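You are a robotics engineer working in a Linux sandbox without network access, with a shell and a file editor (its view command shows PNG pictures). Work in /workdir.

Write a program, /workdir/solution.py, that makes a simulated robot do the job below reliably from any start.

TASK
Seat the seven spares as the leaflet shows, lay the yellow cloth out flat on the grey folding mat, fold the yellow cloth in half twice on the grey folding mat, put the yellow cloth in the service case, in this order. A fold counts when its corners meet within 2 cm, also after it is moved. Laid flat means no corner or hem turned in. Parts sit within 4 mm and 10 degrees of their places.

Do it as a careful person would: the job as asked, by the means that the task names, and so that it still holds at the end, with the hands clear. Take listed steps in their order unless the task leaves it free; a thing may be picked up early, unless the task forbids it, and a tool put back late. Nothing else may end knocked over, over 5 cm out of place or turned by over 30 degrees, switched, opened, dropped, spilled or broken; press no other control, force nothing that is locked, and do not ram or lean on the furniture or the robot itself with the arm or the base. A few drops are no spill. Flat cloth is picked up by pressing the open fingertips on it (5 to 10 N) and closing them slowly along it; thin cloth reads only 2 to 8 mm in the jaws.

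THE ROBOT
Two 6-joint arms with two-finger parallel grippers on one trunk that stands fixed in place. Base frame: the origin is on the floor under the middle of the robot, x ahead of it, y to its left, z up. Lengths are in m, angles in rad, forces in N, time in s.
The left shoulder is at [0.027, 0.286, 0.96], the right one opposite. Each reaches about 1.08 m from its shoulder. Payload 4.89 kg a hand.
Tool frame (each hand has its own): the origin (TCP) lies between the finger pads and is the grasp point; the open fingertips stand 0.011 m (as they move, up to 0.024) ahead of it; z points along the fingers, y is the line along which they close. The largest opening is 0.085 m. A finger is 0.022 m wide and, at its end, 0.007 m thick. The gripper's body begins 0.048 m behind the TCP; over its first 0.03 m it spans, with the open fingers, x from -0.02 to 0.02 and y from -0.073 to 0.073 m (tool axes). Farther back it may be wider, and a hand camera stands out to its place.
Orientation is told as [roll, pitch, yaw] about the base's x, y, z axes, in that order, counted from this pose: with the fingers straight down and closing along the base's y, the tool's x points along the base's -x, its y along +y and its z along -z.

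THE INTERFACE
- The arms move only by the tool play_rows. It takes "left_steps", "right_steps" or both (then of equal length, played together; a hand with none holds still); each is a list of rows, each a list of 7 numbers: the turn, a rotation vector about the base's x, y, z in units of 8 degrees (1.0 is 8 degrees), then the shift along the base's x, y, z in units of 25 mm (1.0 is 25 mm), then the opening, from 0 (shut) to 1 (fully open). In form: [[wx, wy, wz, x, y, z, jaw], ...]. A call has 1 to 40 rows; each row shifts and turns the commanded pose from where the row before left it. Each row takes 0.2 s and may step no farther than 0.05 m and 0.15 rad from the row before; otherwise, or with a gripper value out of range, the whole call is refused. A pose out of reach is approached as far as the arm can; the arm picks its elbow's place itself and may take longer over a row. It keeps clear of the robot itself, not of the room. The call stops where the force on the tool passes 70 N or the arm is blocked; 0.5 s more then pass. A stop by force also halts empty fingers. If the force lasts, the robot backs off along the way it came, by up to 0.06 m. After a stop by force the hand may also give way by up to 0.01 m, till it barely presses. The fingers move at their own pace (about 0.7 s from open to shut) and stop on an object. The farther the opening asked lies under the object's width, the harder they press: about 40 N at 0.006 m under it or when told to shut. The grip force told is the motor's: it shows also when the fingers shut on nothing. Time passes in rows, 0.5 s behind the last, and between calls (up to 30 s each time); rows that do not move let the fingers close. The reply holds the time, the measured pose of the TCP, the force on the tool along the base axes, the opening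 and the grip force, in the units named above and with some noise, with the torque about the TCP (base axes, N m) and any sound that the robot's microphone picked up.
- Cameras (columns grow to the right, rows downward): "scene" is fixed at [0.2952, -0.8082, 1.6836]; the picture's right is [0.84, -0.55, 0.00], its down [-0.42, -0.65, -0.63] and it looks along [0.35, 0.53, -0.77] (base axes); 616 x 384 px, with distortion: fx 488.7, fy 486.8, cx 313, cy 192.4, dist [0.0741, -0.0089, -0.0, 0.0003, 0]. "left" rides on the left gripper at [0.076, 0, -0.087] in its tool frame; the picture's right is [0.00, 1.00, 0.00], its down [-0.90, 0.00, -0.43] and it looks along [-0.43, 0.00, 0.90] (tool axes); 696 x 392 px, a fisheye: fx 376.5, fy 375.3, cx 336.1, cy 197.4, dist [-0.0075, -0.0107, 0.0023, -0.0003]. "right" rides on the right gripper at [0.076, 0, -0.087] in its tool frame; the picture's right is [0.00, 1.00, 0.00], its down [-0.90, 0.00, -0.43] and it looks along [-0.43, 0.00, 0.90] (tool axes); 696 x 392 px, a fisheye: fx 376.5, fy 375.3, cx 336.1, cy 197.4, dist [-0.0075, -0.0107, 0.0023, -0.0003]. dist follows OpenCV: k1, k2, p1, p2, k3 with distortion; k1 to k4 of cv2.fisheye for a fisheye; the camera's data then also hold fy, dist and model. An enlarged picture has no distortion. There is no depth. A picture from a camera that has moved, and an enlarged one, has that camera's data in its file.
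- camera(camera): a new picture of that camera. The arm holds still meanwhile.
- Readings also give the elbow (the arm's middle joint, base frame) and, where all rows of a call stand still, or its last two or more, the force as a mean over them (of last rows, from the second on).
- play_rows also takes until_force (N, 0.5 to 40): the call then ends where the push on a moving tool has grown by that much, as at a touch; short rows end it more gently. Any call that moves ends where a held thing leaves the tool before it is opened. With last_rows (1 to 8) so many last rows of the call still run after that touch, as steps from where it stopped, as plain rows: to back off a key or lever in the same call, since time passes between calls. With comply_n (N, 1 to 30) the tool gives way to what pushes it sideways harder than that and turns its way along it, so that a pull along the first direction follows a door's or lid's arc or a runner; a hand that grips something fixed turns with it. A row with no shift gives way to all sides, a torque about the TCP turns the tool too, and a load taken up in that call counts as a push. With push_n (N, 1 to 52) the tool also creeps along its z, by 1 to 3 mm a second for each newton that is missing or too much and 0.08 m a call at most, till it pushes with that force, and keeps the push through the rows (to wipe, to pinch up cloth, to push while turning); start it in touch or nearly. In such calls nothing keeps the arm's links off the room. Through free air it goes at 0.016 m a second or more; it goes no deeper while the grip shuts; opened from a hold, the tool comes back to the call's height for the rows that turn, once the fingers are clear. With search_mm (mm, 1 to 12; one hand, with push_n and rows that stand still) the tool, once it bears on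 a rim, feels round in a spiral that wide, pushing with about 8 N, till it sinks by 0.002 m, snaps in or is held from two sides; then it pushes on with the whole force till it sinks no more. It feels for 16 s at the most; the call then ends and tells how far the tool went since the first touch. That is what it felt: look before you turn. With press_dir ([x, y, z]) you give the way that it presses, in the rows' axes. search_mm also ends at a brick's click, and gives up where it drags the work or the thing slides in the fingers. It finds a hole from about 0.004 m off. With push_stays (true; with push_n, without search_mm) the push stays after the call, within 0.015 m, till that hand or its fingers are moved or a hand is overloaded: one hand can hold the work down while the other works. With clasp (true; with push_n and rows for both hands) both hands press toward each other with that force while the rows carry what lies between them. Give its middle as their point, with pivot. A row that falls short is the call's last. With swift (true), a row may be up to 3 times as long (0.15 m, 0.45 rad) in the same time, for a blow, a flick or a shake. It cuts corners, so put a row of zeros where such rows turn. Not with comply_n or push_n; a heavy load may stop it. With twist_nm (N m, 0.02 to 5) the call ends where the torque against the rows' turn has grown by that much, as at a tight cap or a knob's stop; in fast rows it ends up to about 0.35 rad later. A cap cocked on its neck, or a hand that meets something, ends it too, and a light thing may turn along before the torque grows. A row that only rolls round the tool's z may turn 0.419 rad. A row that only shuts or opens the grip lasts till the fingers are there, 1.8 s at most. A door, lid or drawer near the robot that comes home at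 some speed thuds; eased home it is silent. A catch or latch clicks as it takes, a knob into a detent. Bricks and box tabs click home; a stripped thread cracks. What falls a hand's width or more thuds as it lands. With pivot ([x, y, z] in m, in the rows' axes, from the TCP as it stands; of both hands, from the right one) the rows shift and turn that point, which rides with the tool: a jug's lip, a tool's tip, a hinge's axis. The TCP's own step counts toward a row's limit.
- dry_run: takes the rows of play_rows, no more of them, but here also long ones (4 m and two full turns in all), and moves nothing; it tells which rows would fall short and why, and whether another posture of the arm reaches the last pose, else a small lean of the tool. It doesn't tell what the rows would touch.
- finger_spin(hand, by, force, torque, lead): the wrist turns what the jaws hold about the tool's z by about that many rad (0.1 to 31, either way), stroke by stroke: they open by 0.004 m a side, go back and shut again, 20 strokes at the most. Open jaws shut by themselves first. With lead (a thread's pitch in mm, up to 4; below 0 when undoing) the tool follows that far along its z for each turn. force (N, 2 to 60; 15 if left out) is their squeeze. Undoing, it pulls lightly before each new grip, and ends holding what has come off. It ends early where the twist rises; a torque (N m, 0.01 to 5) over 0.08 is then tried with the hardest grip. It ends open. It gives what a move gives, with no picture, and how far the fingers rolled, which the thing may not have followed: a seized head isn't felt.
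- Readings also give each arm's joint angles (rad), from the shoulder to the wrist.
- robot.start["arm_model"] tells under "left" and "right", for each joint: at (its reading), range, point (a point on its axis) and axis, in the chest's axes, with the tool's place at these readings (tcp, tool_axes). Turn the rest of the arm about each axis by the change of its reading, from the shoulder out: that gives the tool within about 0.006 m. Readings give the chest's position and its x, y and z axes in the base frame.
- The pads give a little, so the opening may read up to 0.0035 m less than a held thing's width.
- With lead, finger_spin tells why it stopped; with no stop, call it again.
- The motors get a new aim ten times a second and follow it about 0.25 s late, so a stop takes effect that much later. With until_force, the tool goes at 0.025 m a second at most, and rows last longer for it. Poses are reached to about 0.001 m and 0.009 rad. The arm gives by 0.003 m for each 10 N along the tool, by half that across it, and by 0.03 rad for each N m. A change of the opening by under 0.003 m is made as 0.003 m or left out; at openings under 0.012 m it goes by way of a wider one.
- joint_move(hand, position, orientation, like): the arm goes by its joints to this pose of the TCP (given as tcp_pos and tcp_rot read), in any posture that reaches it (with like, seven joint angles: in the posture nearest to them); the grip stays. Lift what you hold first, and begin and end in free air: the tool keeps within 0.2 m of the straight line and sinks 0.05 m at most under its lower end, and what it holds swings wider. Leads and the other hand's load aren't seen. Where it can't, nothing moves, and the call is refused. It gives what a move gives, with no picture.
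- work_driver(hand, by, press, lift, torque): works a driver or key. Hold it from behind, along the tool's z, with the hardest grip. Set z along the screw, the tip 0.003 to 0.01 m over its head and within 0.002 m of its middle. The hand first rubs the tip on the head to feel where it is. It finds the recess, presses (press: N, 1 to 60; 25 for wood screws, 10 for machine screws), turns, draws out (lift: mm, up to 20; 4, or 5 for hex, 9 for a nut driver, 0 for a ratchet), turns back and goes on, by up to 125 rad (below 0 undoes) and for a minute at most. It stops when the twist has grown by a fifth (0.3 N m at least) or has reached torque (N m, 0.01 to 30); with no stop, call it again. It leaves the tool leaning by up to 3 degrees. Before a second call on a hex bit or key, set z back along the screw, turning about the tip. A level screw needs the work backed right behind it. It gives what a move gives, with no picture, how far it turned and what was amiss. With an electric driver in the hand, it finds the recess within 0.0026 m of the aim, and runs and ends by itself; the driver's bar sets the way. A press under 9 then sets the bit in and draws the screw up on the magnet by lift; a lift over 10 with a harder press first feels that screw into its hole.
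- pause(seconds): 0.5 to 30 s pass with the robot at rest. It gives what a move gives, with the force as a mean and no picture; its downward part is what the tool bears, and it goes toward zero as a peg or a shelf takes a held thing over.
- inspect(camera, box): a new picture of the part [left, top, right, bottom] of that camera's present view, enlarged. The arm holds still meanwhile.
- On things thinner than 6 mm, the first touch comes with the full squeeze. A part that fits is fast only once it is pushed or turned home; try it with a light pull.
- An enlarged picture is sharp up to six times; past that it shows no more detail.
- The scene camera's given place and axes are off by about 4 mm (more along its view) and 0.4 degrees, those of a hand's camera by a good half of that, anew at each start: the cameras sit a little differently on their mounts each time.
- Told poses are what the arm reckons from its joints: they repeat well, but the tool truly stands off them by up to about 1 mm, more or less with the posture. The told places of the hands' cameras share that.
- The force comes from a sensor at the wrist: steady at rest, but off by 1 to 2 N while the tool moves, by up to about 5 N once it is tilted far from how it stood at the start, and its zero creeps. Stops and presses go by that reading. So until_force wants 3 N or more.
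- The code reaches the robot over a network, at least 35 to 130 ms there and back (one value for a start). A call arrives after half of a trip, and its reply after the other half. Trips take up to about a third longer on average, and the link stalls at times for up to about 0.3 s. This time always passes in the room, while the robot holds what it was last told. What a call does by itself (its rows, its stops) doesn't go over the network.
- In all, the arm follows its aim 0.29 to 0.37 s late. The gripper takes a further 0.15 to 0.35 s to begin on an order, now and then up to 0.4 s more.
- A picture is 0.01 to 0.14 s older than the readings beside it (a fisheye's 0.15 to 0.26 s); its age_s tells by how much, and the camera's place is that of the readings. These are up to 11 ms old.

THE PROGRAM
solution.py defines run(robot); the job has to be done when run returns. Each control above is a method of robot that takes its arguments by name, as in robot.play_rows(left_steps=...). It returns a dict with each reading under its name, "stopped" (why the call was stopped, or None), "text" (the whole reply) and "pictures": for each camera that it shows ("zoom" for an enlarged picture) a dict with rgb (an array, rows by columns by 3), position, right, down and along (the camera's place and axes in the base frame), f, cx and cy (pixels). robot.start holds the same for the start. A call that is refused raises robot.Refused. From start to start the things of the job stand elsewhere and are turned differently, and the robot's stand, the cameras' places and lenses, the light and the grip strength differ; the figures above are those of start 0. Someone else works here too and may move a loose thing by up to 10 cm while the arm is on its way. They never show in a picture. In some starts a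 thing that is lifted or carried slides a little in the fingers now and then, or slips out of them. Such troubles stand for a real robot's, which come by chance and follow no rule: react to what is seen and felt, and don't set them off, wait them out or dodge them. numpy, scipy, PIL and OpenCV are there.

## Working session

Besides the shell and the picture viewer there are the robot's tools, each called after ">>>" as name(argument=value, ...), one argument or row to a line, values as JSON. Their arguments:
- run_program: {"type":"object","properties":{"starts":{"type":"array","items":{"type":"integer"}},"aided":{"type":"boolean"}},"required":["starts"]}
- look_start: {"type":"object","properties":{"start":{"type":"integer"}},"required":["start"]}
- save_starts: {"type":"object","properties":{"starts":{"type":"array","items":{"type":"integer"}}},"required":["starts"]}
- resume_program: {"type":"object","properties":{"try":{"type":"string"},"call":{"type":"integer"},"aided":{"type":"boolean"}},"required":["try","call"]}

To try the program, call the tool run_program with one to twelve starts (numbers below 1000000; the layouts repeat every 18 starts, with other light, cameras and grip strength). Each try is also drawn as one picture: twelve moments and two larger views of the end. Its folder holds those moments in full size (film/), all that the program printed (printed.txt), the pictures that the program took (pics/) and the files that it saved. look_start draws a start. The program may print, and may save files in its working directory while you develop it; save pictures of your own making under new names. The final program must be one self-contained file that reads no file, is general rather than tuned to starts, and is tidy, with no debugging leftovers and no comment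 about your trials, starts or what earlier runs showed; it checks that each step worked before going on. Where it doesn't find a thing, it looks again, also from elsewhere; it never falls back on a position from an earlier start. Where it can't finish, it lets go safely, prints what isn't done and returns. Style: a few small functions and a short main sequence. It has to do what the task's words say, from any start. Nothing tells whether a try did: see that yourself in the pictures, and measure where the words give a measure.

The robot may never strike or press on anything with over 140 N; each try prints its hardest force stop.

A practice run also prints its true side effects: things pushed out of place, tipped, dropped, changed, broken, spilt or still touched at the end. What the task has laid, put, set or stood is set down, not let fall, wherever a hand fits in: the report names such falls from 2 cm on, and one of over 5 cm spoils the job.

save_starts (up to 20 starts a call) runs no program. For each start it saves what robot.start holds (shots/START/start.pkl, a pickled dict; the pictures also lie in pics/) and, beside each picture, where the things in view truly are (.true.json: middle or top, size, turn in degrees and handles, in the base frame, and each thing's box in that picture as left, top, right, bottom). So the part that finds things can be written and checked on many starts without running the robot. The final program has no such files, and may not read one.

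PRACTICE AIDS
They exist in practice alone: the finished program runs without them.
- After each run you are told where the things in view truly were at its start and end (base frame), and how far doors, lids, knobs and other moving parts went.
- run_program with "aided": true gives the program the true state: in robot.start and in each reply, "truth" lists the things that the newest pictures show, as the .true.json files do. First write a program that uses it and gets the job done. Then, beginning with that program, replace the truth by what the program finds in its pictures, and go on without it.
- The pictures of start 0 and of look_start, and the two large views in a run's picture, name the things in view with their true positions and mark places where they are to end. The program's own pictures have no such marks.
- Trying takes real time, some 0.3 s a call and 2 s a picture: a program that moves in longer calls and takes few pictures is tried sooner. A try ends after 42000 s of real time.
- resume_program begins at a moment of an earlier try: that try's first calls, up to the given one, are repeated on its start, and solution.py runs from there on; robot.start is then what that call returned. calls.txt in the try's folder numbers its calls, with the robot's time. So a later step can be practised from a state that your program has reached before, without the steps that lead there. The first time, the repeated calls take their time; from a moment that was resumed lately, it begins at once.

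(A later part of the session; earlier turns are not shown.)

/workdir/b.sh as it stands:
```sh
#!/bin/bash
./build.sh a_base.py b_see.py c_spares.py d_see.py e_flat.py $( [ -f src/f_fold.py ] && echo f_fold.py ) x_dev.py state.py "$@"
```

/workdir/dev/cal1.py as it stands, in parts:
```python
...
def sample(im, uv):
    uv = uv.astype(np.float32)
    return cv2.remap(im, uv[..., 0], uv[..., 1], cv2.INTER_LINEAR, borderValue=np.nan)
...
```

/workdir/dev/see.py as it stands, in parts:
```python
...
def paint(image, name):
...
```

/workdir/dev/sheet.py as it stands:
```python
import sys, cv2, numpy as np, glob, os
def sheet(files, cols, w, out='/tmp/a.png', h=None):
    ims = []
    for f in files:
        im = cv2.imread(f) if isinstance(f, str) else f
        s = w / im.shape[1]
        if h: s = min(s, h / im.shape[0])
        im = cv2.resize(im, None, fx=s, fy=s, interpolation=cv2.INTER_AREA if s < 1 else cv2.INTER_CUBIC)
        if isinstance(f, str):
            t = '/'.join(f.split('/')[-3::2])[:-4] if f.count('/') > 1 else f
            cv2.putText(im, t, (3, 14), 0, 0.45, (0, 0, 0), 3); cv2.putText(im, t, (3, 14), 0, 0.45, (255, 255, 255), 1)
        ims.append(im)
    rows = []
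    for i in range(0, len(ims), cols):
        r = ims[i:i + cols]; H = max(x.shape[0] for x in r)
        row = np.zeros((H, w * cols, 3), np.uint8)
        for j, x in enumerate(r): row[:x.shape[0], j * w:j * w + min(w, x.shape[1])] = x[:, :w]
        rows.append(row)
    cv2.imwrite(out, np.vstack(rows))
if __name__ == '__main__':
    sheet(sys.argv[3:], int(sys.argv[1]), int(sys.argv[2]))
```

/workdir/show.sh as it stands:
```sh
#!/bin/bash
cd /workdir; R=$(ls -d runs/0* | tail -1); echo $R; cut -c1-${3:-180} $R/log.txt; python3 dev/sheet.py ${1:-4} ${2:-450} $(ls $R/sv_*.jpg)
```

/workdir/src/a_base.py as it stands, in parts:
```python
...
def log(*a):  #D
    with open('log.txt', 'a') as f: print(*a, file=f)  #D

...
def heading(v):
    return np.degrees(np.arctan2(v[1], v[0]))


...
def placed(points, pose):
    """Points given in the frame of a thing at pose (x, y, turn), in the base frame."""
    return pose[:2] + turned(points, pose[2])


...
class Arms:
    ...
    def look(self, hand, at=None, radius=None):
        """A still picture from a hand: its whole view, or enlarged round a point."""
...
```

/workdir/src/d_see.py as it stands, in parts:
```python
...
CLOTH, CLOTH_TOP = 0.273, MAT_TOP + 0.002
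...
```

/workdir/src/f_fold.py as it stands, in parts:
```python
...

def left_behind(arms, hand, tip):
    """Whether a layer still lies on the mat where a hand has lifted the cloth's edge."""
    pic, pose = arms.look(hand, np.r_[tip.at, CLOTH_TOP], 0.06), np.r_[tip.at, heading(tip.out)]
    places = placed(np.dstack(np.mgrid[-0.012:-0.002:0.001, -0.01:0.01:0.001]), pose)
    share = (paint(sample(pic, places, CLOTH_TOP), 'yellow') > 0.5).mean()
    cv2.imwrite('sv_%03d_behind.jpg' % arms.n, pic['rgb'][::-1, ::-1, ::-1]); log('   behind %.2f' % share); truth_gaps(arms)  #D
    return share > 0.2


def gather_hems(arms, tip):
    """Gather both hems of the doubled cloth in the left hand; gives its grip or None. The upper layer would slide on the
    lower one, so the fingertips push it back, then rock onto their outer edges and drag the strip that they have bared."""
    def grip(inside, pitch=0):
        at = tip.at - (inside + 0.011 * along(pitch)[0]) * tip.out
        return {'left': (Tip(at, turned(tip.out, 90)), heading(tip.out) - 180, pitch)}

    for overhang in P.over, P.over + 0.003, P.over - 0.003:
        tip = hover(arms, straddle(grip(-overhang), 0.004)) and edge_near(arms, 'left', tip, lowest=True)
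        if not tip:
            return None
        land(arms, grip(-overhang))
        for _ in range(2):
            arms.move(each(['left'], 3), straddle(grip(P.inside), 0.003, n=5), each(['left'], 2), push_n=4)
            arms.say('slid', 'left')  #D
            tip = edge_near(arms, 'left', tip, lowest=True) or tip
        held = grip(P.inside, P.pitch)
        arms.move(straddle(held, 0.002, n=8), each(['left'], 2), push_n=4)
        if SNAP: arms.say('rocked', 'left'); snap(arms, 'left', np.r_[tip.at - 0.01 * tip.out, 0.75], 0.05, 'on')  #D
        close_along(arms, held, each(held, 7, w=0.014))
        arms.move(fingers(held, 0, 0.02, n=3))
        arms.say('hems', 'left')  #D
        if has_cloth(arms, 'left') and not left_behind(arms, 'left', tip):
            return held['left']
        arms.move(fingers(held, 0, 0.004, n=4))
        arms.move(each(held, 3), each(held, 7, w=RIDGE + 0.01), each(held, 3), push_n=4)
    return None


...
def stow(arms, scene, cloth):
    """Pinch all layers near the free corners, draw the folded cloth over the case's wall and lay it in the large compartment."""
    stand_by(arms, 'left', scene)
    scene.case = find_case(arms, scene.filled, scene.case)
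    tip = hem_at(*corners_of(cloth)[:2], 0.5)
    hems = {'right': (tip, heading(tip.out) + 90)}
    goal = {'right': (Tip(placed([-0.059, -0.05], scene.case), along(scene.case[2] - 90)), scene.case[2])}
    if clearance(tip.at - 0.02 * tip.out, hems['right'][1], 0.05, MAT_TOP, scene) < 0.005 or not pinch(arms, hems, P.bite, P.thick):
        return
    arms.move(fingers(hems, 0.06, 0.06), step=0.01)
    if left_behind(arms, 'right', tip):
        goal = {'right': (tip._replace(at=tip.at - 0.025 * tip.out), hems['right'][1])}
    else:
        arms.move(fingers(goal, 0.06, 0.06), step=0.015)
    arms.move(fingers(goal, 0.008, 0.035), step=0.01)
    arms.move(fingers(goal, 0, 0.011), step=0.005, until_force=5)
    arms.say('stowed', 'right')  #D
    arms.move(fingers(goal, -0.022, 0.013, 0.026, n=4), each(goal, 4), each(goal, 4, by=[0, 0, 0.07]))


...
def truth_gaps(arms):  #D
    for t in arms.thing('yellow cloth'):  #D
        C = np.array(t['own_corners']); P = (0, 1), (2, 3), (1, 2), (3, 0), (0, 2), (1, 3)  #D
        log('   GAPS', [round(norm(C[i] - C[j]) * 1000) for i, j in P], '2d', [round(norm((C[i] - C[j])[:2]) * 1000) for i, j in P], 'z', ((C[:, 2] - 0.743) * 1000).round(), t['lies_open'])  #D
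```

```bash
cd /workdir; ./show.sh 4 450 | grep -v "   side\|   cloth"
```

```text
runs/080_start9
VARIANT stow=1
   flaws [] sides [0.2808 0.2735 0.278  0.2717] diag [0.387 0.394]
   GAPS [275, 269, 270, 272, 388, 381] 2d [275, 269, 270, 272, 388, 381] z [8. 7. 0. 2.] 0.99
START 5 206
  9  223s( 643) gathered left  p=[0.7889 0.0486 0.7832] a=[ 1. -0. -0.] w=0.0019 F=[ 0.3  0.4 -0.5] g=22
  9  223s( 643) gathered right p=[0.5655 0.0436 0.7827] a=[ 1. -0. -0.] w=0.0023 F=[ 1.2 -0.3 -0.6] g=22
 10  225s( 659) up       left  p=[0.789  0.0485 0.9167] a=[ 1. -0.  0.] w=0.0019 F=[-0.7  0.3 -1.3] g=21
 10  225s( 659) up       right p=[0.5659 0.0442 0.9166] a=[ 1. -0. -0.] w=0.0023 F=[ 0.5 -0.4 -1. ] g=22
 14  235s( 722) draped   left  p=[0.537  0.1739 0.7778] a=[ 90.  -0. -45.] w=0.0023 F=[2.  0.  0.6] g=21
 14  235s( 722) draped   right p=[ 0.5378 -0.0497  0.778 ] a=[ 90.  -0. -45.] w=0.0023 F=[ 0.6 -0.3  0.3] g=22
   flaws [] sides [0.1343 0.2809 0.1399 0.2795] diag [0.309 0.315]
   GAPS [12, 7, 272, 271, 277, 266] 2d [5, 6, 272, 271, 277, 266] z [11.  0.  1.  4.] 0.51
FOLD1 19 250
   edge left [0.4]
 24  263s( 769) slid     left  p=[0.6649 0.0614 0.7664] a=[-180.   -0.   -0.] w=0.0429 F=[2.  0.1 5.4] g=0
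   edge left [0.4]
 27  267s( 786) slid     left  p=[0.6646 0.0617 0.7664] a=[-180.   -0.    0.] w=0.0429 F=[ 2.1 -0.1  4.5] g=1
   edge left [-0.4]
 30  271s( 805) rocked   left  p=[0.6738 0.0603 0.7677] a=[-180.   23.    0.] w=0.0426 F=[2.  1.5 3.6] g=0
   snap 32 on 0.5 [[0.676, 0.198, 0.754], [0.676, 0.196, 0.743], [0.677, -0.076, 0.744], [0.675, -0.068, 0.747]]
 34  283s( 854) hems     left  p=[0.6737 0.0637 0.7833] a=[-180.   23.   -1.] w=0.0034 F=[-1.1  0.1 -1.4] g=22
   behind 0.29
   GAPS [12, 6, 239, 233, 237, 235] 2d [2, 5, 239, 233, 237, 235] z [12.  0.  1.  4.] 0.48
   edge left [-0.4]
 43  297s( 902) slid     left  p=[0.6658 0.0609 0.7663] a=[-180.   -1.   -0.] w=0.0429 F=[2.6 0.4 4.1] g=1
   edge left [-0.4]
 46  301s( 919) slid     left  p=[0.6628 0.0613 0.7659] a=[-181.    0.    0.] w=0.0429 F=[ 1.2 -0.6  4.9] g=1
   edge left [-0.4]
 49  305s( 935) rocked   left  p=[0.672  0.0612 0.7675] a=[-180.   23.    0.] w=0.0429 F=[-2.5 -1.4  6.8] g=1
   snap 51 on 0.48 [[0.685, 0.181, 0.755], [0.684, 0.183, 0.743], [0.69, -0.056, 0.744], [0.686, -0.048, 0.746]]
 53  316s( 998) hems     left  p=[0.6732 0.0623 0.7838] a=[-180.   23.   -0.] w=0.0057 F=[-0.5  0.5 -1.1] g=3
   behind 0.12
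   GAPS [11, 7, 236, 230, 236, 230] 2d [1, 7, 236, 230, 236, 230] z [11.  0.  1.  4.] 0.48
  STOPPED 58 stopped in row 8 (right hand): the held thing left the tool; the commanded pose is now the measured one
 60  332s(1127) gathered right p=[0.5484 0.0617 0.7847] a=[-0. 15.  0.] w=0.0030 F=[ 2.  -0.1  0.6] g=5
 61  335s(1150) up       left  p=[0.6707 0.0615 0.9179] a=[-180.   23.    0.] w=0.0057 F=[-0.1 -0.4 -1.3] g=3
 61  335s(1150) up       right p=[0.5499 0.0614 0.9179] a=[-0. 15. -0.] w=0.0030 F=[ 1.1 -0.1  0.3] g=6
 64  344s(1215) draped   left  p=[0.5392 0.1242 0.7784] a=[-90.  23.  45.] w=0.0030 F=[1.1 0.6 0.5] g=22
 64  344s(1215) draped   right p=[0.5386 0.0035 0.7794] a=[ 90.  15. -45.] w=0.0030 F=[1.1 0.1 0.6] g=6
   flaws [] sides [0.1406 0.1403 0.1448 0.1366] diag [0.199 0.199]
   GAPS [8, 9, 5, 9, 9, 11] 2d [8, 9, 2, 5, 8, 7] z [0. 0. 4. 8.] 0.26
FOLD2 69 360
   case 0.6 [ 0.6699 -0.2502  0.0232]
   edge right [-0.8]
 80  377s(1261) shut     right p=[0.612  0.0187 0.7715] a=[-2.  1. 17.] w=0.0080 F=[-1.9 -4.8  8.7] g=18
 81  379s(1273) pinch    right p=[0.6116 0.0206 0.7771] a=[-2.  0. 17.] w=0.0053 F=[1.4 0.1 0.3] g=22
   behind 0.00
   GAPS [7, 7, 4, 7, 8, 8] 2d [7, 6, 2, 3, 7, 5] z [0. 0. 3. 6.] 0.19
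 87  390s(1359) stowed   right p=[ 0.6118 -0.2999  0.779 ] a=[0. 0. 0.] w=0.0053 F=[-0.4  0.6  3.9] g=22
   flaws [([0.608, -0.333], -87, 15)] sides [0.1395 0.1334 0.1482 0.1276] diag [0.194 0.194]
   in case [-0.075 -0.096] [0.0738 0.0527]
   GAPS [7, 7, 5, 10, 9, 9] 2d [7, 6, 2, 5, 9, 4] z [ 2.  2.  6. 10.] 0.25
STOW 91 397
```

View /tmp/a.png

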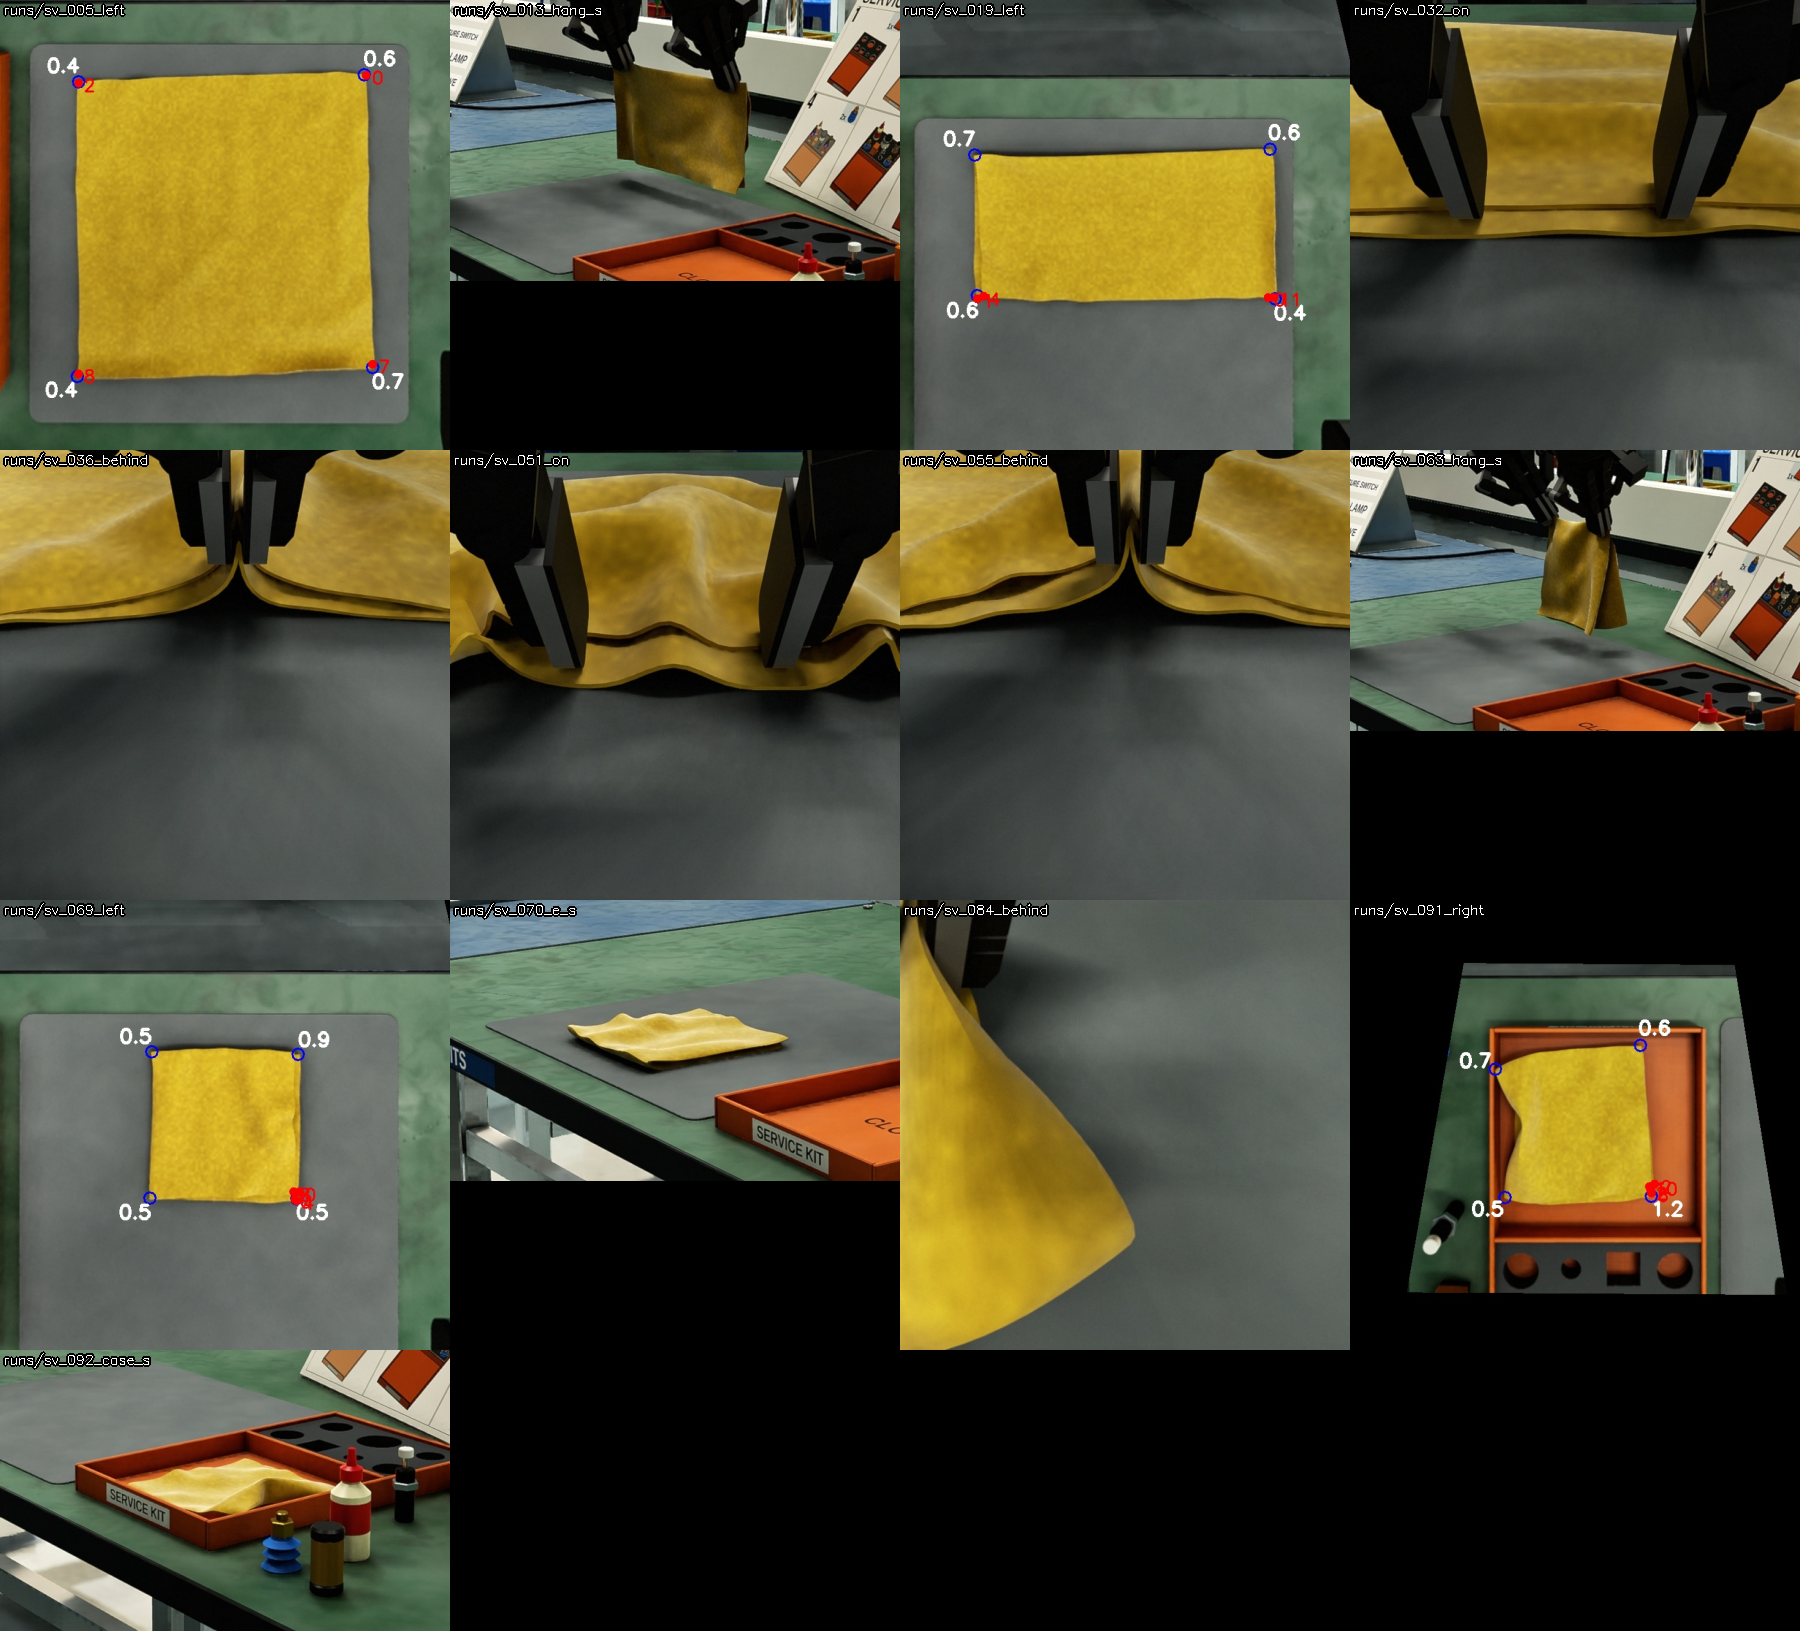

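```bash
cd /workdir; python3 - <<'EOF'
p='src/f_fold.py'; s=open(p).read()
a=s.index("def left_behind"); b=s.index("def gather_hems")
s=s[:a]+'''def left_behind(arms, hand, tip, depth):
    """How much of the mat is still covered, down to a depth inside the edge that a hand has lifted."""
    pic, pose = arms.look(hand, np.r_[tip.at, CLOTH_TOP], 0.06), np.r_[tip.at, heading(tip.out)]
    places = placed(np.dstack(np.mgrid[-depth:-0.001:0.001, -0.01:0.01:0.001]), pose)
    cv2.imwrite('sv_%03d_behind.jpg' % arms.n, pic['rgb'][::-1, ::-1, ::-1]); log('   behind %.2f' % (paint(sample(pic, places, CLOTH_TOP), 'yellow') > 0.5).mean()); truth_gaps(arms); pickle.dump((pic, tip.at, tip.out), open('bh_%03d.pkl' % arms.n, 'wb'))  #D
    return (paint(sample(pic, places, CLOTH_TOP), 'yellow') > 0.5).mean()


'''+s[b:]
s=s.replace("not left_behind(arms, 'left', tip):","left_behind(arms, 'left', tip, 0.008) < 0.6:")
s=s.replace("if left_behind(arms, 'right', tip):","if left_behind(arms, 'right', tip, 0.032) > 0.1:")
s=s.replace("placed([-0.059, -0.05], scene.case)","placed([-0.057, -0.04], scene.case)")
open(p,'w').write(s)
EOF
cat dev/sum.py dev/tops.py; for s in 1 8 17; do echo == $s; grep -v "^   edge\|^   case\|^   search\|^   mat" runs/072_start$s/log.txt | cut -c1-150 | sed 's/\[\[.*//' | sed 's/ a=.*w=/ w=/; s/ F=.*//' | head -90; done
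```

```text
import sys, glob, re
for r in sorted(glob.glob('runs/%s_start*'%sys.argv[1]), key=lambda r:int(r.split('start')[1])):
    L=open(r+'/log.txt').read().split('\n'); out=[]
    for i,l in enumerate(L):
        if l.startswith('VARIANT'): out.append(l[8:])
        if l.startswith(('FLAT','FOLD','STOW')):
            g=next((x for x in L[i:i+4] if 'GAPS' in x),'')
            m=re.match(r'\s*GAPS (\[.*?\]) 2d (\[.*?\]) z (\[.*?\]) (.*)',g)
            s=''
            if m:
                a,b=eval(m[1]),eval(m[2]); z=re.sub(r'[ .]+',' ',m[3])
                if l.startswith('FOLD1'): s='gap %s (%s)'%(sorted(a)[:2],sorted(b)[:2])
                elif not l.startswith('FLAT'): s='gap %d (%d)'%(max(a),max(b))
                s+=' z%s %s'%(z,m[4])
            sh=L[i-1].strip()[5:] if 'SHAPE' in L[i-1] else ''
            out.append('    %s %s %s'%(l,s,re.sub(' +',' ',sh)))
        if re.search('behind|not done|LANDED|Traceback|SHORT|STOPPED',l): out.append('      '+l.strip()[:110])
    print(r.split('/')[1], '\n'.join(out))
import sys, glob, cv2, numpy as np
sys.path.insert(0,'dev'); from sheet import sheet
run, size = sys.argv[1], int(sys.argv[2]); ims=[]
for a in sys.argv[3:]:
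    s, *r = a.split(':'); lo, hi = (int(r[0]), int(r[1])) if r else (0, 9999)
    for x in sorted(glob.glob('runs/%s_start%s/sv_*_left.jpg'%(run,s))+glob.glob('runs/%s_start%s/sv_*_right.jpg'%(run,s))):
        n=int(x.split('sv_')[1][:3])
        if lo<=n<=hi:
            im=cv2.resize(cv2.imread(x),(size,size),interpolation=cv2.INTER_AREA); cv2.putText(im,'%s:%d'%(s,n),(3,18),0,0.6,(255,255,255),2); ims.append(im)
sheet(ims,1800//size,size)
== 1
VARIANT span=0.40, step=0.015, bite=0.045
   calib 20 [-0.0519 -0.0513 -0.0347] [-2.4061  0.8422 -3.522 ] [0.7887 0.1424 0.0529] 0.22546086482844174
   calib 35 [-0.0959  0.1039 -0.2006] [ 0.1261 -0.7187 -0.3195] [ 0.7705 -0.1493  0.0113] 0.1833107526547223
   cloth 51 left area 0.20 0.22 
   corner (np.float64(0.1524314809084223), 1, {'left': (Tip(at=array([0.7803, 0.292 ]), out=array([-0.3755, -0.9268]), flaw=np.float64(0.1524314809084
 57   92s( 135) shut     left  p=[0.7964 0.3206 0.7679] w=0.0055
 58   94s( 146) pinch    left  p=[0.7955 0.3197 0.7841] w=0.0028
 60  102s( 187) trailed  left  p=[0.7586 0.4232 0.7761] w=0.0028
   cloth 63 right area 0.29 0.31 
   cloth 71 left area 0.31 0.34 
   corner (np.float64(-12.565045244776014), 1, {'left': (Tip(at=array([0.7003, 0.1575]), out=array([ 0.4962, -0.8682]), flaw=np.float64(1.033734631071
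 77  135s( 307) shut     left  p=[0.6873 0.1811 0.7697] w=0.0053
 78  137s( 316) pinch    left  p=[0.6869 0.1815 0.786 ] w=0.0023
 80  146s( 360) trailed  left  p=[0.7585 0.4223 0.7765] w=0.0023
   cloth 83 right area 0.36 0.39 
   cloth 91 left area 0.39 0.41 
   corner (np.float64(-11.797297449627536), 2, {'left': (Tip(at=array([0.7073, 0.1646]), out=array([-0.4785, -0.8781]), flaw=np.float64(1.340175814916
 97  175s( 433) shut     left  p=[0.7216 0.1893 0.7669] w=0.0028
 98  176s( 439) pinch    left  p=[0.7206 0.1881 0.7832] w=0.0028
100  186s( 487) trailed  left  p=[0.7581 0.4219 0.7755] w=0.0028
   cloth 103 right area 0.53 0.56 
   neighbour Tip(at=array([0.8661, 0.2376]), out=array([ 0.9821, -0.1884]), flaw=np.float64(1.4765473035132466), index=np.int64(396)) 49.1393264380171
   cloth 111 left area 0.55 0.56 
   pair 9.3 [0.7133 0.4142] [0.673  0.1373] {'left': (np.float64(-114.46471953137973), np.float64(0.0)), 'right': (np.float64(160.32326535165782), np.
119  221s( 578) shut     left  p=[0.7389 0.4015 0.7647] w=0.0023
119  221s( 578) shut     right p=[0.6838 0.1667 0.7673] w=0.0064
120  222s( 589) pinch    left  p=[0.7378 0.4014 0.7807] w=0.0023
120  222s( 589) pinch    right p=[0.6829 0.1649 0.783 ] w=0.0028
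122  228s( 624) taut     left  p=[0.6711 0.2781 1.0804] w=0.0023
122  228s( 624) taut     right p=[0.67   0.0072 1.0796] w=0.0028
   span 0.266
125  236s( 679) laid     left  p=[0.902  0.2767 0.7797] w=0.0023
125  236s( 679) laid     right p=[0.9008 0.0096 0.7804] w=0.0028
   cloth 131 left area 0.62 0.6 
   pair 6.5 [0.9256 0.3108] [0.7175 0.1454] {'left': (np.float64(-174.9670195875318), np.float64(1.0)), 'right': (np.float64(85.59328375573511), np.fl
139  266s( 744) shut     left  p=[0.9093 0.2684 0.7678] w=0.0028
139  266s( 744) shut     right p=[0.7422 0.1502 0.7674] w=0.0016
140  268s( 758) pinch    left  p=[0.9095 0.2685 0.7842] w=0.0028
140  268s( 758) pinch    right p=[0.7409 0.1502 0.7831] w=0.0016
142  273s( 790) taut     left  p=[0.6704 0.2507 1.0796] w=0.0028
142  273s( 790) taut     right p=[0.6708 0.0349 1.0803] w=0.0016
   span 0.211
145  280s( 835) laid     left  p=[0.8824 0.2478 0.7806] w=0.0028
145  280s( 835) laid     right p=[0.8823 0.0376 0.7811] w=0.0016
   cloth 151 left area 0.88 0.87 
   hem [0.6616 0.2627] [0.645  0.0775] {'left': (np.float64(-95.1046271366564), np.float64(0.0)), 'right': (np.float64(-95.1046271366564), np.float64(
159  306s( 893) shut     left  p=[0.689  0.2602 0.7668] w=0.0023
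159  306s( 893) shut     right p=[0.6753 0.0757 0.7672] w=0.0076
160  308s( 901) pinch    left  p=[0.6899 0.2602 0.7843] w=0.0023
160  308s( 901) pinch    right p=[0.6751 0.0758 0.7835] w=0.0069
   span 0.185
165  321s( 962) laid     left  p=[0.8958 0.2356 0.8365] w=0.0849
165  321s( 962) laid     right p=[0.8959 0.0413 0.838 ] w=0.0851
   cloth 169 left area 0.99 0.97 
   flaws [([0.91, 0.002], -46, 37), ([0.913, 0.223], -1, 16)] sides [0.2724 0.2709 0.273  0.2738] diag [0.384 0.386]
   iron right Tip(at=array([0.9099, 0.0022]), out=array([ 0.6981, -0.716 ]), flaw=np.float64(0.03675194194410371), index=0) 29 0.5
173  344s( 999) ironed   right p=[0.8864 0.0397 0.7612] w=0.0665
   iron left Tip(at=array([0.9128, 0.2232]), out=array([ 0.9999, -0.0131]), flaw=np.float64(0.015748739887790204), index=0) 89 0.5
178  359s(1034) ironed   left  p=[0.8777 0.2235 0.7642] w=0.0483
   cloth 182 left area 0.88 0.85 
   hem [0.7041 0.2004] [0.6957 0.0146] {'left': (np.float64(-92.5736313011194), np.float64(0.0)), 'right': (np.float64(-92.5736313011194), np.float64(
190  383s(1091) shut     left  p=[0.7345 0.1938 0.7668] w=0.0016
190  383s(1091) shut     right p=[0.7268 0.0181 0.7674] w=0.0060
191  385s(1100) pinch    left  p=[0.7346 0.1941 0.783 ] w=0.0016
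191  385s(1100) pinch    right p=[0.7269 0.0177 0.7839] w=0.0023
   span 0.177
196  398s(1159) laid     left  p=[0.896  0.2304 0.8356] w=0.0851
196  398s(1159) laid     right p=[0.8959 0.0447 0.8379] w=0.0851
   cloth 200 left area 0.85 0.85 
   hem [0.6551 0.2241] [0.6521 0.0381] {'left': (np.float64(-90.92919330935547), np.float64(0.0)), 'right': (np.float64(-90.92919330935547), np.float6
208  425s(1211) shut     left  p=[0.684  0.2236 0.767 ] w=0.0055
208  425s(1211) shut     right p=[0.6821 0.039  0.7674] w=0.0023
209  427s(1220) pinch    left  p=[0.6842 0.2236 0.784 ] w=0.0021
209  427s(1220) pinch    right p=[0.6807 0.0385 0.7842] w=0.0023
   span 0.185
214  440s(1272) laid     left  p=[0.8959 0.2352 0.8362] w=0.0851
214  440s(1272) laid     right p=[0.8965 0.0417 0.8377] w=0.0851
   cloth 218 left area 0.99 0.95 
   flaws [([0.919, 0.004], -44, 55), ([0.918, 0.074], 0, 15), ([0.917, 0.236], 0, 14)] sides [0.2685 0.2713 0.277  0.274 ] diag [0.384 0.388]
   iron right Tip(at=array([0.9191, 0.0038]), out=array([ 0.7158, -0.6983]), flaw=np.float64(0.055055106169627374), index=0) 31 0.5
222  463s(1301) ironed   right p=[0.8925 0.046  0.758 ] w=0.0789
   iron right Tip(at=array([0.9184, 0.0736]), out=array([1.    , 0.0074]), flaw=np.float64(0.014892729118798121), index=0) 45 2.7
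226  474s(1322) ironed   right p=[0.8893 0.0951 0.7676] w=0.0483
   iron left Tip(at=array([0.9172, 0.2356]), out=array([1.    , 0.0074]), flaw=np.float64(0.014294250078826596), index=0) -90 0.5
231  493s(1350) ironed   left  p=[0.8824 0.2355 0.7645] w=0.0483
   cloth 235 left area 0.99 0.97 
   flaws [([0.923, 0.004], -44, 29)] sides [0.2724 0.2699 0.2761 0.2741] diag [0.386 0.386]
   hem [0.6465 0.2298] [0.6495 0.0438] {'left': (np.float64(-89.07489950344109), np.float64(0.0)), 'right': (np.float64(-89.07489950344109), np.float6
243  513s(1388) shut     left  p=[0.676  0.2286 0.7671] w=0.0021
243  513s(1388) shut     right p=[0.6808 0.0454 0.7672] w=0.0023
== 8
VARIANT classic=1, bite=0.05, thick=0.008
   calib 17 [-0.0061  0.3576 -0.1192] [ 0.9874  1.0152 -2.3842] [ 0.7872 -0.0075  0.1381] 0.13465133194066892
   calib 35 [-0.0989 -0.2078 -0.0965] [1.7338 1.5902 0.5052] [ 0.7703 -0.2995 -0.1292] 0.0610948945440018
   cloth 51 left area 0.19 0.2 
   corner (np.float64(0.36032731886938235), 2, {'left': (Tip(at=array([0.822 , 0.1128]), out=array([ 0.5472, -0.837 ]), flaw=np.float64(0.360327318869
 57   88s( 127) shut     left  p=[0.8093 0.1392 0.7682] w=0.0060
 58   89s( 137) pinch    left  p=[0.8082 0.1395 0.7844] w=0.0032
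 60   98s( 178) trailed  left  p=[0.7576 0.2734 0.7759] w=0.0032
   cloth 63 right area 0.38 0.39 
   neighbour Tip(at=array([0.7237, 0.0366]), out=array([-0.677, -0.736]), flaw=1.5, index=0) 137.3879246915945 0.0
 69  115s( 279) shut     right p=[0.7391 0.0567 0.7681] w=0.0071
 70  117s( 294) pinch    right p=[0.7394 0.0559 0.7845] w=0.0028
 72  123s( 340) taut     left  p=[0.6693 0.13   1.08  ] w=0.0032
 72  123s( 340) taut     right p=[ 0.6699 -0.1439  1.0791] w=0.0028
   span 0.269
 75  130s( 392) laid     left  p=[0.9001 0.1275 0.7807] w=0.0032
 75  130s( 392) laid     right p=[ 0.8997 -0.1414  0.7798] w=0.0028
   cloth 84 left area 0.33 0.33 
   corner (np.float64(0.6230510874613773), 2, {'left': (Tip(at=array([ 0.8166, -0.1547]), out=array([-0.9053, -0.4247]), flaw=np.float64(0.62305108746
 90  155s( 445) shut     left  p=[ 0.8396 -0.1422  0.7678] w=0.0020
 91  156s( 450) pinch    left  p=[ 0.839  -0.1428  0.7845] w=0.0020
 93  165s( 498) trailed  left  p=[0.7577 0.2725 0.7753] w=0.0020
   cloth 96 right area 0.39 0.42 
   neighbour Tip(at=array([0.6738, 0.0269]), out=array([-0.6698, -0.7426]), flaw=np.float64(0.499086633982405), index=np.int64(13)) 137.95074024335315
102  182s( 599) shut     right p=[0.6894 0.0523 0.7678] w=0.0076
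103  183s( 609) pinch    right p=[0.6894 0.0523 0.7853] w=0.0071
105  188s( 638) taut     left  p=[0.6686 0.1114 1.0804] w=0.0020
105  188s( 638) taut     right p=[ 0.669  -0.1275  1.0797] w=0.0069
   span 0.234
108  195s( 680) laid     left  p=[0.8916 0.1088 0.7808] w=0.0020
108  195s( 680) laid     right p=[ 0.8916 -0.1239  0.7796] w=0.0028
   cloth 114 left area 0.79 0.78 
   pair 2.6 [0.6678 0.0599] [ 0.7489 -0.2011] {'left': (np.float64(-127.80946605572717), np.float64(0.0)), 'right': (np.float64(158.26668146154515), n
   pair 4.9 [0.932  0.1029] [0.6678 0.0599] {'left': (np.float64(-172.70897819088884), np.float64(1.5)), 'right': (np.float64(52.19053394427283), np.f
122  226s( 766) shut     left  p=[0.9267 0.0725 0.7675] w=0.0024
122  226s( 766) shut     right p=[0.6929 0.0438 0.767 ] w=0.0048
123  227s( 776) pinch    left  p=[0.9268 0.0726 0.7829] w=0.0024
123  227s( 776) pinch    right p=[0.692  0.0442 0.7834] w=0.0028
125  232s( 799) taut     left  p=[0.6685 0.1168 1.0798] w=0.0024
125  232s( 799) taut     right p=[ 0.6694 -0.1321  1.0803] w=0.0028
   span 0.244
128  239s( 835) laid     left  p=[0.8966 0.1143 0.7799] w=0.0024
128  239s( 835) laid     right p=[ 0.8964 -0.1295  0.7805] w=0.0028
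   cloth 134 left area 0.93 0.91 
   hem [0.6928 0.1095] [ 0.6572 -0.073 ] {'left': (np.float64(-101.0048723596351), np.float64(0.0)), 'right': (np.float64(78.9951276403649), np.float6
142  269s( 917) shut     left  p=[0.7211 0.1021 0.7668] w=0.0048
142  269s( 917) shut     right p=[ 0.6883 -0.078   0.7671] w=0.0052
143  271s( 929) pinch    left  p=[0.7208 0.1026 0.783 ] w=0.0024
143  271s( 929) pinch    right p=[ 0.6872 -0.0781  0.7833] w=0.0028
   span 0.184
148  285s(1004) laid     left  p=[0.8945 0.0849 0.8367] w=0.0848
148  285s(1004) laid     right p=[ 0.8952 -0.0991  0.8364] w=0.0853
   cloth 152 left area 0.96 0.94 
   flaws [([0.919, -0.13], -43, 65), ([0.791, -0.136], -85, 37), ([0.654, -0.146], -131, 29), ([0.918, 0.128], 45, 22)] sides [0.2618 0.2545 0.2809 0.
   iron right Tip(at=array([ 0.6541, -0.1464]), out=array([-0.6571, -0.7538]), flaw=np.float64(0.028517943442695034), index=0) -41 0.0
156  307s(1037) ironed   right p=[ 0.6807 -0.1167  0.7628] w=0.0573
   iron right Tip(at=array([ 0.7908, -0.1359]), out=array([ 0.0802, -0.9968]), flaw=np.float64(0.03723883787862209), index=0) 5 0.0
160  319s(1062) ironed   right p=[ 0.7873 -0.0911  0.7608] w=0.0664
   iron right Tip(at=array([ 0.919 , -0.1301]), out=array([ 0.7291, -0.6844]), flaw=np.float64(0.06546502782901165), index=0) 47 0.0
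164  330s(1088) ironed   right p=[ 0.8824 -0.0955  0.7566] w=0.0792
   iron left Tip(at=array([0.918 , 0.1281]), out=array([0.7103, 0.7039]), flaw=np.float64(0.021611302570889723), index=0) -45 0.0
169  346s(1114) ironed   left  p=[0.8928 0.102  0.764 ] w=0.0496
   cloth 173 left area 0.96 0.95 
   hem [0.6438 0.0806] [ 0.6551 -0.105 ] {'left': (np.float64(-86.50589152756177), np.float64(0.0)), 'right': (np.float64(93.49410847243823), np.float
181  370s(1170) shut     left  p=[0.6727 0.0819 0.7673] w=0.0032
181  370s(1170) shut     right p=[ 0.6858 -0.1002  0.767 ] w=0.0028
182  371s(1175) pinch    left  p=[0.6719 0.0819 0.7836] w=0.0028
182  371s(1175) pinch    right p=[ 0.6851 -0.1006  0.7836] w=0.0024
   span 0.183
187  383s(1224) laid     left  p=[0.8947 0.0843 0.8359] w=0.0853
187  383s(1224) laid     right p=[ 0.8955 -0.0994  0.8361] w=0.0853
   cloth 191 left area 0.86 0.85 
   hem [0.6475 0.0538] [ 0.654  -0.1321] {'left': (np.float64(-88.00099227466183), np.float64(0.0)), 'right': (np.float64(91.99900772533817), np.float
199  405s(1251) shut     left  p=[0.6762 0.0545 0.7669] w=0.0024
199  405s(1251) shut     right p=[ 0.6819 -0.1308  0.7671] w=0.0024
200  406s(1255) pinch    left  p=[0.6766 0.0553 0.7835] w=0.0024
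200  406s(1255) pinch    right p=[ 0.6834 -0.1307  0.7838] w=0.0024
   span 0.186
205  419s(1299) laid     left  p=[0.894  0.0854 0.8367] w=0.0848
205  419s(1299) laid     right p=[ 0.8949 -0.1011  0.8365] w=0.0853
   cloth 209 left area 1.00 0.97 
   flaws [([0.924, -0.122], -42, 30), ([0.647, -0.134], -133, 24), ([0.912, 0.102], 3, 15)] sides [0.2771 0.2665 0.2747 0.2753] diag [0.382 0.391]
   iron right Tip(at=array([ 0.6472, -0.1339]), out=array([-0.6756, -0.7373]), flaw=np.float64(0.024190569171106766), index=0) -43 0.0
213  441s(1328) ironed   right p=[ 0.6736 -0.1061  0.7637] w=0.0532
   iron right Tip(at=array([ 0.9239, -0.1217]), out=array([ 0.7406, -0.672 ]), flaw=np.float64(0.0296376562802529), index=0) 33 0.5
217  454s(1353) ironed   right p=[ 0.9019 -0.0874  0.7629] w=0.0580
   iron left Tip(at=array([0.9121, 0.1017]), out=array([0.9985, 0.054 ]), flaw=np.float64(0.014816162523192013), index=0) -87 0.4
222  470s(1381) ironed   left  p=[0.8778 0.0995 0.7643] w=0.0489
   cloth 226 left area 1.01 0.98 
   hem [0.6369 0.0966] [ 0.6457 -0.0892] {'left': (np.float64(-87.29843654493155), np.float64(0.0)), 'right': (np.float64(92.70156345506845), np.float
== 17
VARIANT classic=1, bite=0.05, thick=0.008
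   calib 19 [-0.0095  0.1819  0.1211] [-0.7569  0.0602  4.8206] [ 0.4893  0.1426 -0.1055] 0.21135570520218475
   calib 35 [-0.3241  0.1138  0.0404] [ 0.8455  0.8901 -1.8789] [ 0.4705 -0.1506 -0.0347] 0.09179241935242112
   cloth 51 left area 0.21 0.23 
   corner (np.float64(0.35584521013910814), 5, {'left': (Tip(at=array([0.455 , 0.3503]), out=array([-0.4539, -0.891 ]), flaw=np.float64(0.355845210139
 57   88s( 132) shut     left  p=[0.4697 0.3747 0.7669] w=0.0069
 58   90s( 143) pinch    left  p=[0.4694 0.3748 0.7844] w=0.0024
 60   99s( 188) trailed  left  p=[0.4594 0.4225 0.7754] w=0.0024
   cloth 63 right area 0.40 0.42 
   neighbour Tip(at=array([0.5002, 0.1861]), out=array([ 0.4822, -0.8761]), flaw=np.float64(1.1529938808881188), index=np.int64(232)) 28.8278285984324
 69  118s( 321) shut     right p=[0.4869 0.2121 0.7681] w=0.0052
 70  120s( 338) pinch    right p=[0.486  0.2115 0.7852] w=0.0024
 72  125s( 377) taut     left  p=[0.3715 0.2643 1.0799] w=0.0024
 72  125s( 377) taut     right p=[0.3714 0.0204 1.0799] w=0.0024
   span 0.239
 75  133s( 426) laid     left  p=[0.6208 0.2625 0.7801] w=0.0024
 75  133s( 426) laid     right p=[0.6208 0.0238 0.7801] w=0.0024
   cloth 81 left area 0.76 0.76 
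   pair 6.3 [0.4582 0.2804] [0.3803 0.0887] {'left': (np.float64(-150.9275910667942), np.float64(0.0)), 'right': (np.float64(115.96332891002618), np.f
 89  164s( 521) shut     left  p=[0.4651 0.2528 0.7674] w=0.0036
 89  164s( 521) shut     right p=[0.4061 0.1006 0.7669] w=0.0020
 90  166s( 529) pinch    left  p=[0.4646 0.2528 0.7837] w=0.0036
 90  166s( 529) pinch    right p=[0.4058 0.0997 0.7842] w=0.0020
 92  170s( 559) taut     left  p=[0.3716 0.2302 1.081 ] w=0.0036
 92  170s( 559) taut     right p=[0.3716 0.0541 1.0805] w=0.0020
   span 0.171
 95  178s( 610) laid     left  p=[0.6033 0.2274 0.781 ] w=0.0036
 95  178s( 610) laid     right p=[0.6025 0.0581 0.78  ] w=0.0020
   cloth 101 left area 0.85 0.83 
   pair 10.0 [0.3665 0.3007] [0.3653 0.0693] {'left': (np.float64(-134.65832557245358), np.float64(0.0)), 'right': (np.float64(133.25153377842946), np
109  208s( 704) shut     left  p=[0.3835 0.2794 0.7668] w=0.0041
109  208s( 704) shut     right p=[0.3845 0.0913 0.7669] w=0.0043
110  210s( 715) pinch    left  p=[0.3832 0.2795 0.7852] w=0.0024
110  210s( 715) pinch    right p=[0.3841 0.091  0.784 ] w=0.0036
112  214s( 747) taut     left  p=[0.3714 0.2464 1.0805] w=0.0024
112  214s( 747) taut     right p=[0.3707 0.0383 1.0808] w=0.0024
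   span 0.203
115  222s( 794) laid     left  p=[0.6035 0.2434 0.7803] w=0.0024
115  222s( 794) laid     right p=[0.6033 0.0412 0.7801] w=0.0024
   cloth 121 left area 0.96 0.94 
   flaws [([0.644, 0.038], -39, 31), ([0.367, 0.004], -130, 21)] sides [0.2793 0.2403 0.2743 0.2814] diag [0.377 0.383]
   iron right Tip(at=array([0.3668, 0.0041]), out=array([-0.6381, -0.77  ]), flaw=np.float64(0.021228692832801987), index=0) -40 0.0
125  247s( 841) ironed   right p=[0.3905 0.0321 0.764 ] w=0.0500
   iron right Tip(at=array([0.6439, 0.0384]), out=array([ 0.7769, -0.6296]), flaw=np.float64(0.03148231318475406), index=0) 36 0.5
129  259s( 872) ironed   right p=[0.6196 0.0712 0.7625] w=0.0603
   cloth 134 left area 0.97 0.95 
   hem [0.3526 0.2383] [0.3638 0.0527] {'left': (np.float64(-86.5528016214015), np.float64(0.0)), 'right': (np.float64(93.4471983785985), np.float64(0
142  285s( 932) shut     left  p=[0.3808 0.2397 0.7677] w=0.0024
142  285s( 932) shut     right p=[0.3926 0.056  0.7671] w=0.0024
143  286s( 941) pinch    left  p=[0.3814 0.2401 0.7853] w=0.0024
143  286s( 941) pinch    right p=[0.3934 0.0561 0.7857] w=0.0024
   span 0.184
148  300s(1015) laid     left  p=[0.6204 0.2348 0.8374] w=0.0853
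148  300s(1015) laid     right p=[0.6205 0.0504 0.8371] w=0.0853
   cloth 152 left area 1.00 0.96 
   flaws [([0.362, 0.01], -137, 28), ([0.639, -0.001], -47, 22), ([0.373, 0.286], 132, 20), ([0.648, 0.268], 42, 19), ([0.644, 0.183], -2, 13)] sides 
   iron right Tip(at=array([0.3618, 0.0097]), out=array([-0.7346, -0.6784]), flaw=np.float64(0.02837217852708375), index=0) -47 0.0
156  322s(1048) ironed   right p=[0.3914 0.0367 0.7629] w=0.0573
   iron right Tip(at=array([ 0.6385, -0.0013]), out=array([ 0.6823, -0.7311]), flaw=np.float64(0.02204819375107832), index=0) 28 0.5
160  335s(1074) ironed   right p=[0.6215 0.0314 0.7645] w=0.0480
   iron left Tip(at=array([0.6441, 0.1828]), out=array([ 0.9996, -0.0285]), flaw=np.float64(0.01278829143991005), index=0) 88 0.4
165  351s(1103) ironed   left  p=[0.6097 0.184  0.7642] w=0.0496
  STOPPED 166 stopped in row 3 (left hand): the held thing left the tool; the commanded pose is now the measured one
  SHORT 166 left [ 0.6097  0.184   0.8142 88.1782  0.2865 -0.2865  0.048 ] [0.6089 0.1836 0.8031] [88.1782  0.2865 -0.4011] ["left joints allow a turn
   iron left Tip(at=array([0.6479, 0.2676]), out=array([0.7412, 0.6713]), flaw=np.float64(0.01934123176267317), index=0) 102 1.0
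169  363s(1131) ironed   left  p=[0.6133 0.2598 0.7642] w=0.0491
  STOPPED 170 stopped in row 3 (left hand): the held thing left the tool; the commanded pose is now the measured one
   iron left Tip(at=array([0.3728, 0.2861]), out=array([-0.6675,  0.7447]), flaw=np.float64(0.02019187839360087), index=0) 42 0.0
173  375s(1157) ironed   left  p=[0.3975 0.2597 0.7646] w=0.0484
   cloth 177 left area 1.01 0.97 
   flaws [([0.362, 0.009], -137, 25)] sides [0.278  0.2696 0.2748 0.2766] diag [0.387 0.39 ]
   hem [0.3721 0.2402] [0.3635 0.0544] {'left': (np.float64(-92.6510100535155), np.float64(0.0)), 'right': (np.float64(87.3489899464845), np.float64(9
185  399s(1210) shut     left  p=[0.3998 0.2388 0.7668] w=0.0024
185  399s(1210) shut     right p=[0.3907 0.0532 0.767 ] w=0.0032
186  400s(1217) pinch    left  p=[0.3996 0.2387 0.785 ] w=0.0024
186  400s(1217) pinch    right p=[0.3914 0.0532 0.786 ] w=0.0024
   span 0.186
191  415s(1273) laid     left  p=[0.6206 0.2351 0.8371] w=0.0853
191  415s(1273) laid     right p=[0.6218 0.0494 0.837 ] w=0.0853
   cloth 195 left area 1.00 0.98 
   flaws [([0.654, 0.006], -42, 34), ([0.64, 0.268], 46, 24)] sides [0.2825 0.2614 0.2751 0.2808] diag [0.381 0.396]
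   iron right Tip(at=array([0.6535, 0.0056]), out=array([ 0.7442, -0.668 ]), flaw=np.float64(0.03404968001055999), index=0) 33 0.5
199  438s(1301) ironed   right p=[0.6303 0.0421 0.7615] w=0.0624
   iron left Tip(at=array([0.6395, 0.2675]), out=array([0.6938, 0.7202]), flaw=np.float64(0.023706825316136413), index=0) -44 0.0
204  453s(1324) ironed   left  p=[0.6148 0.2412 0.7644] w=0.0500
  STOPPED 205 stopped in row 3 (left hand): the held thing left the tool; the commanded pose is now the measured one
   cloth 208 left area 1.01 0.98 
   hem [0.3641 0.2258] [0.371  0.0399] {'left': (np.float64(-87.8801659531604), np.float64(0.0)), 'right': (np.float64(92.1198340468396), np.float64(0
216  473s(1359) shut     left  p=[0.3913 0.227  0.7676] w=0.0024
216  473s(1359) shut     right p=[0.3992 0.0419 0.7671] w=0.0024
```

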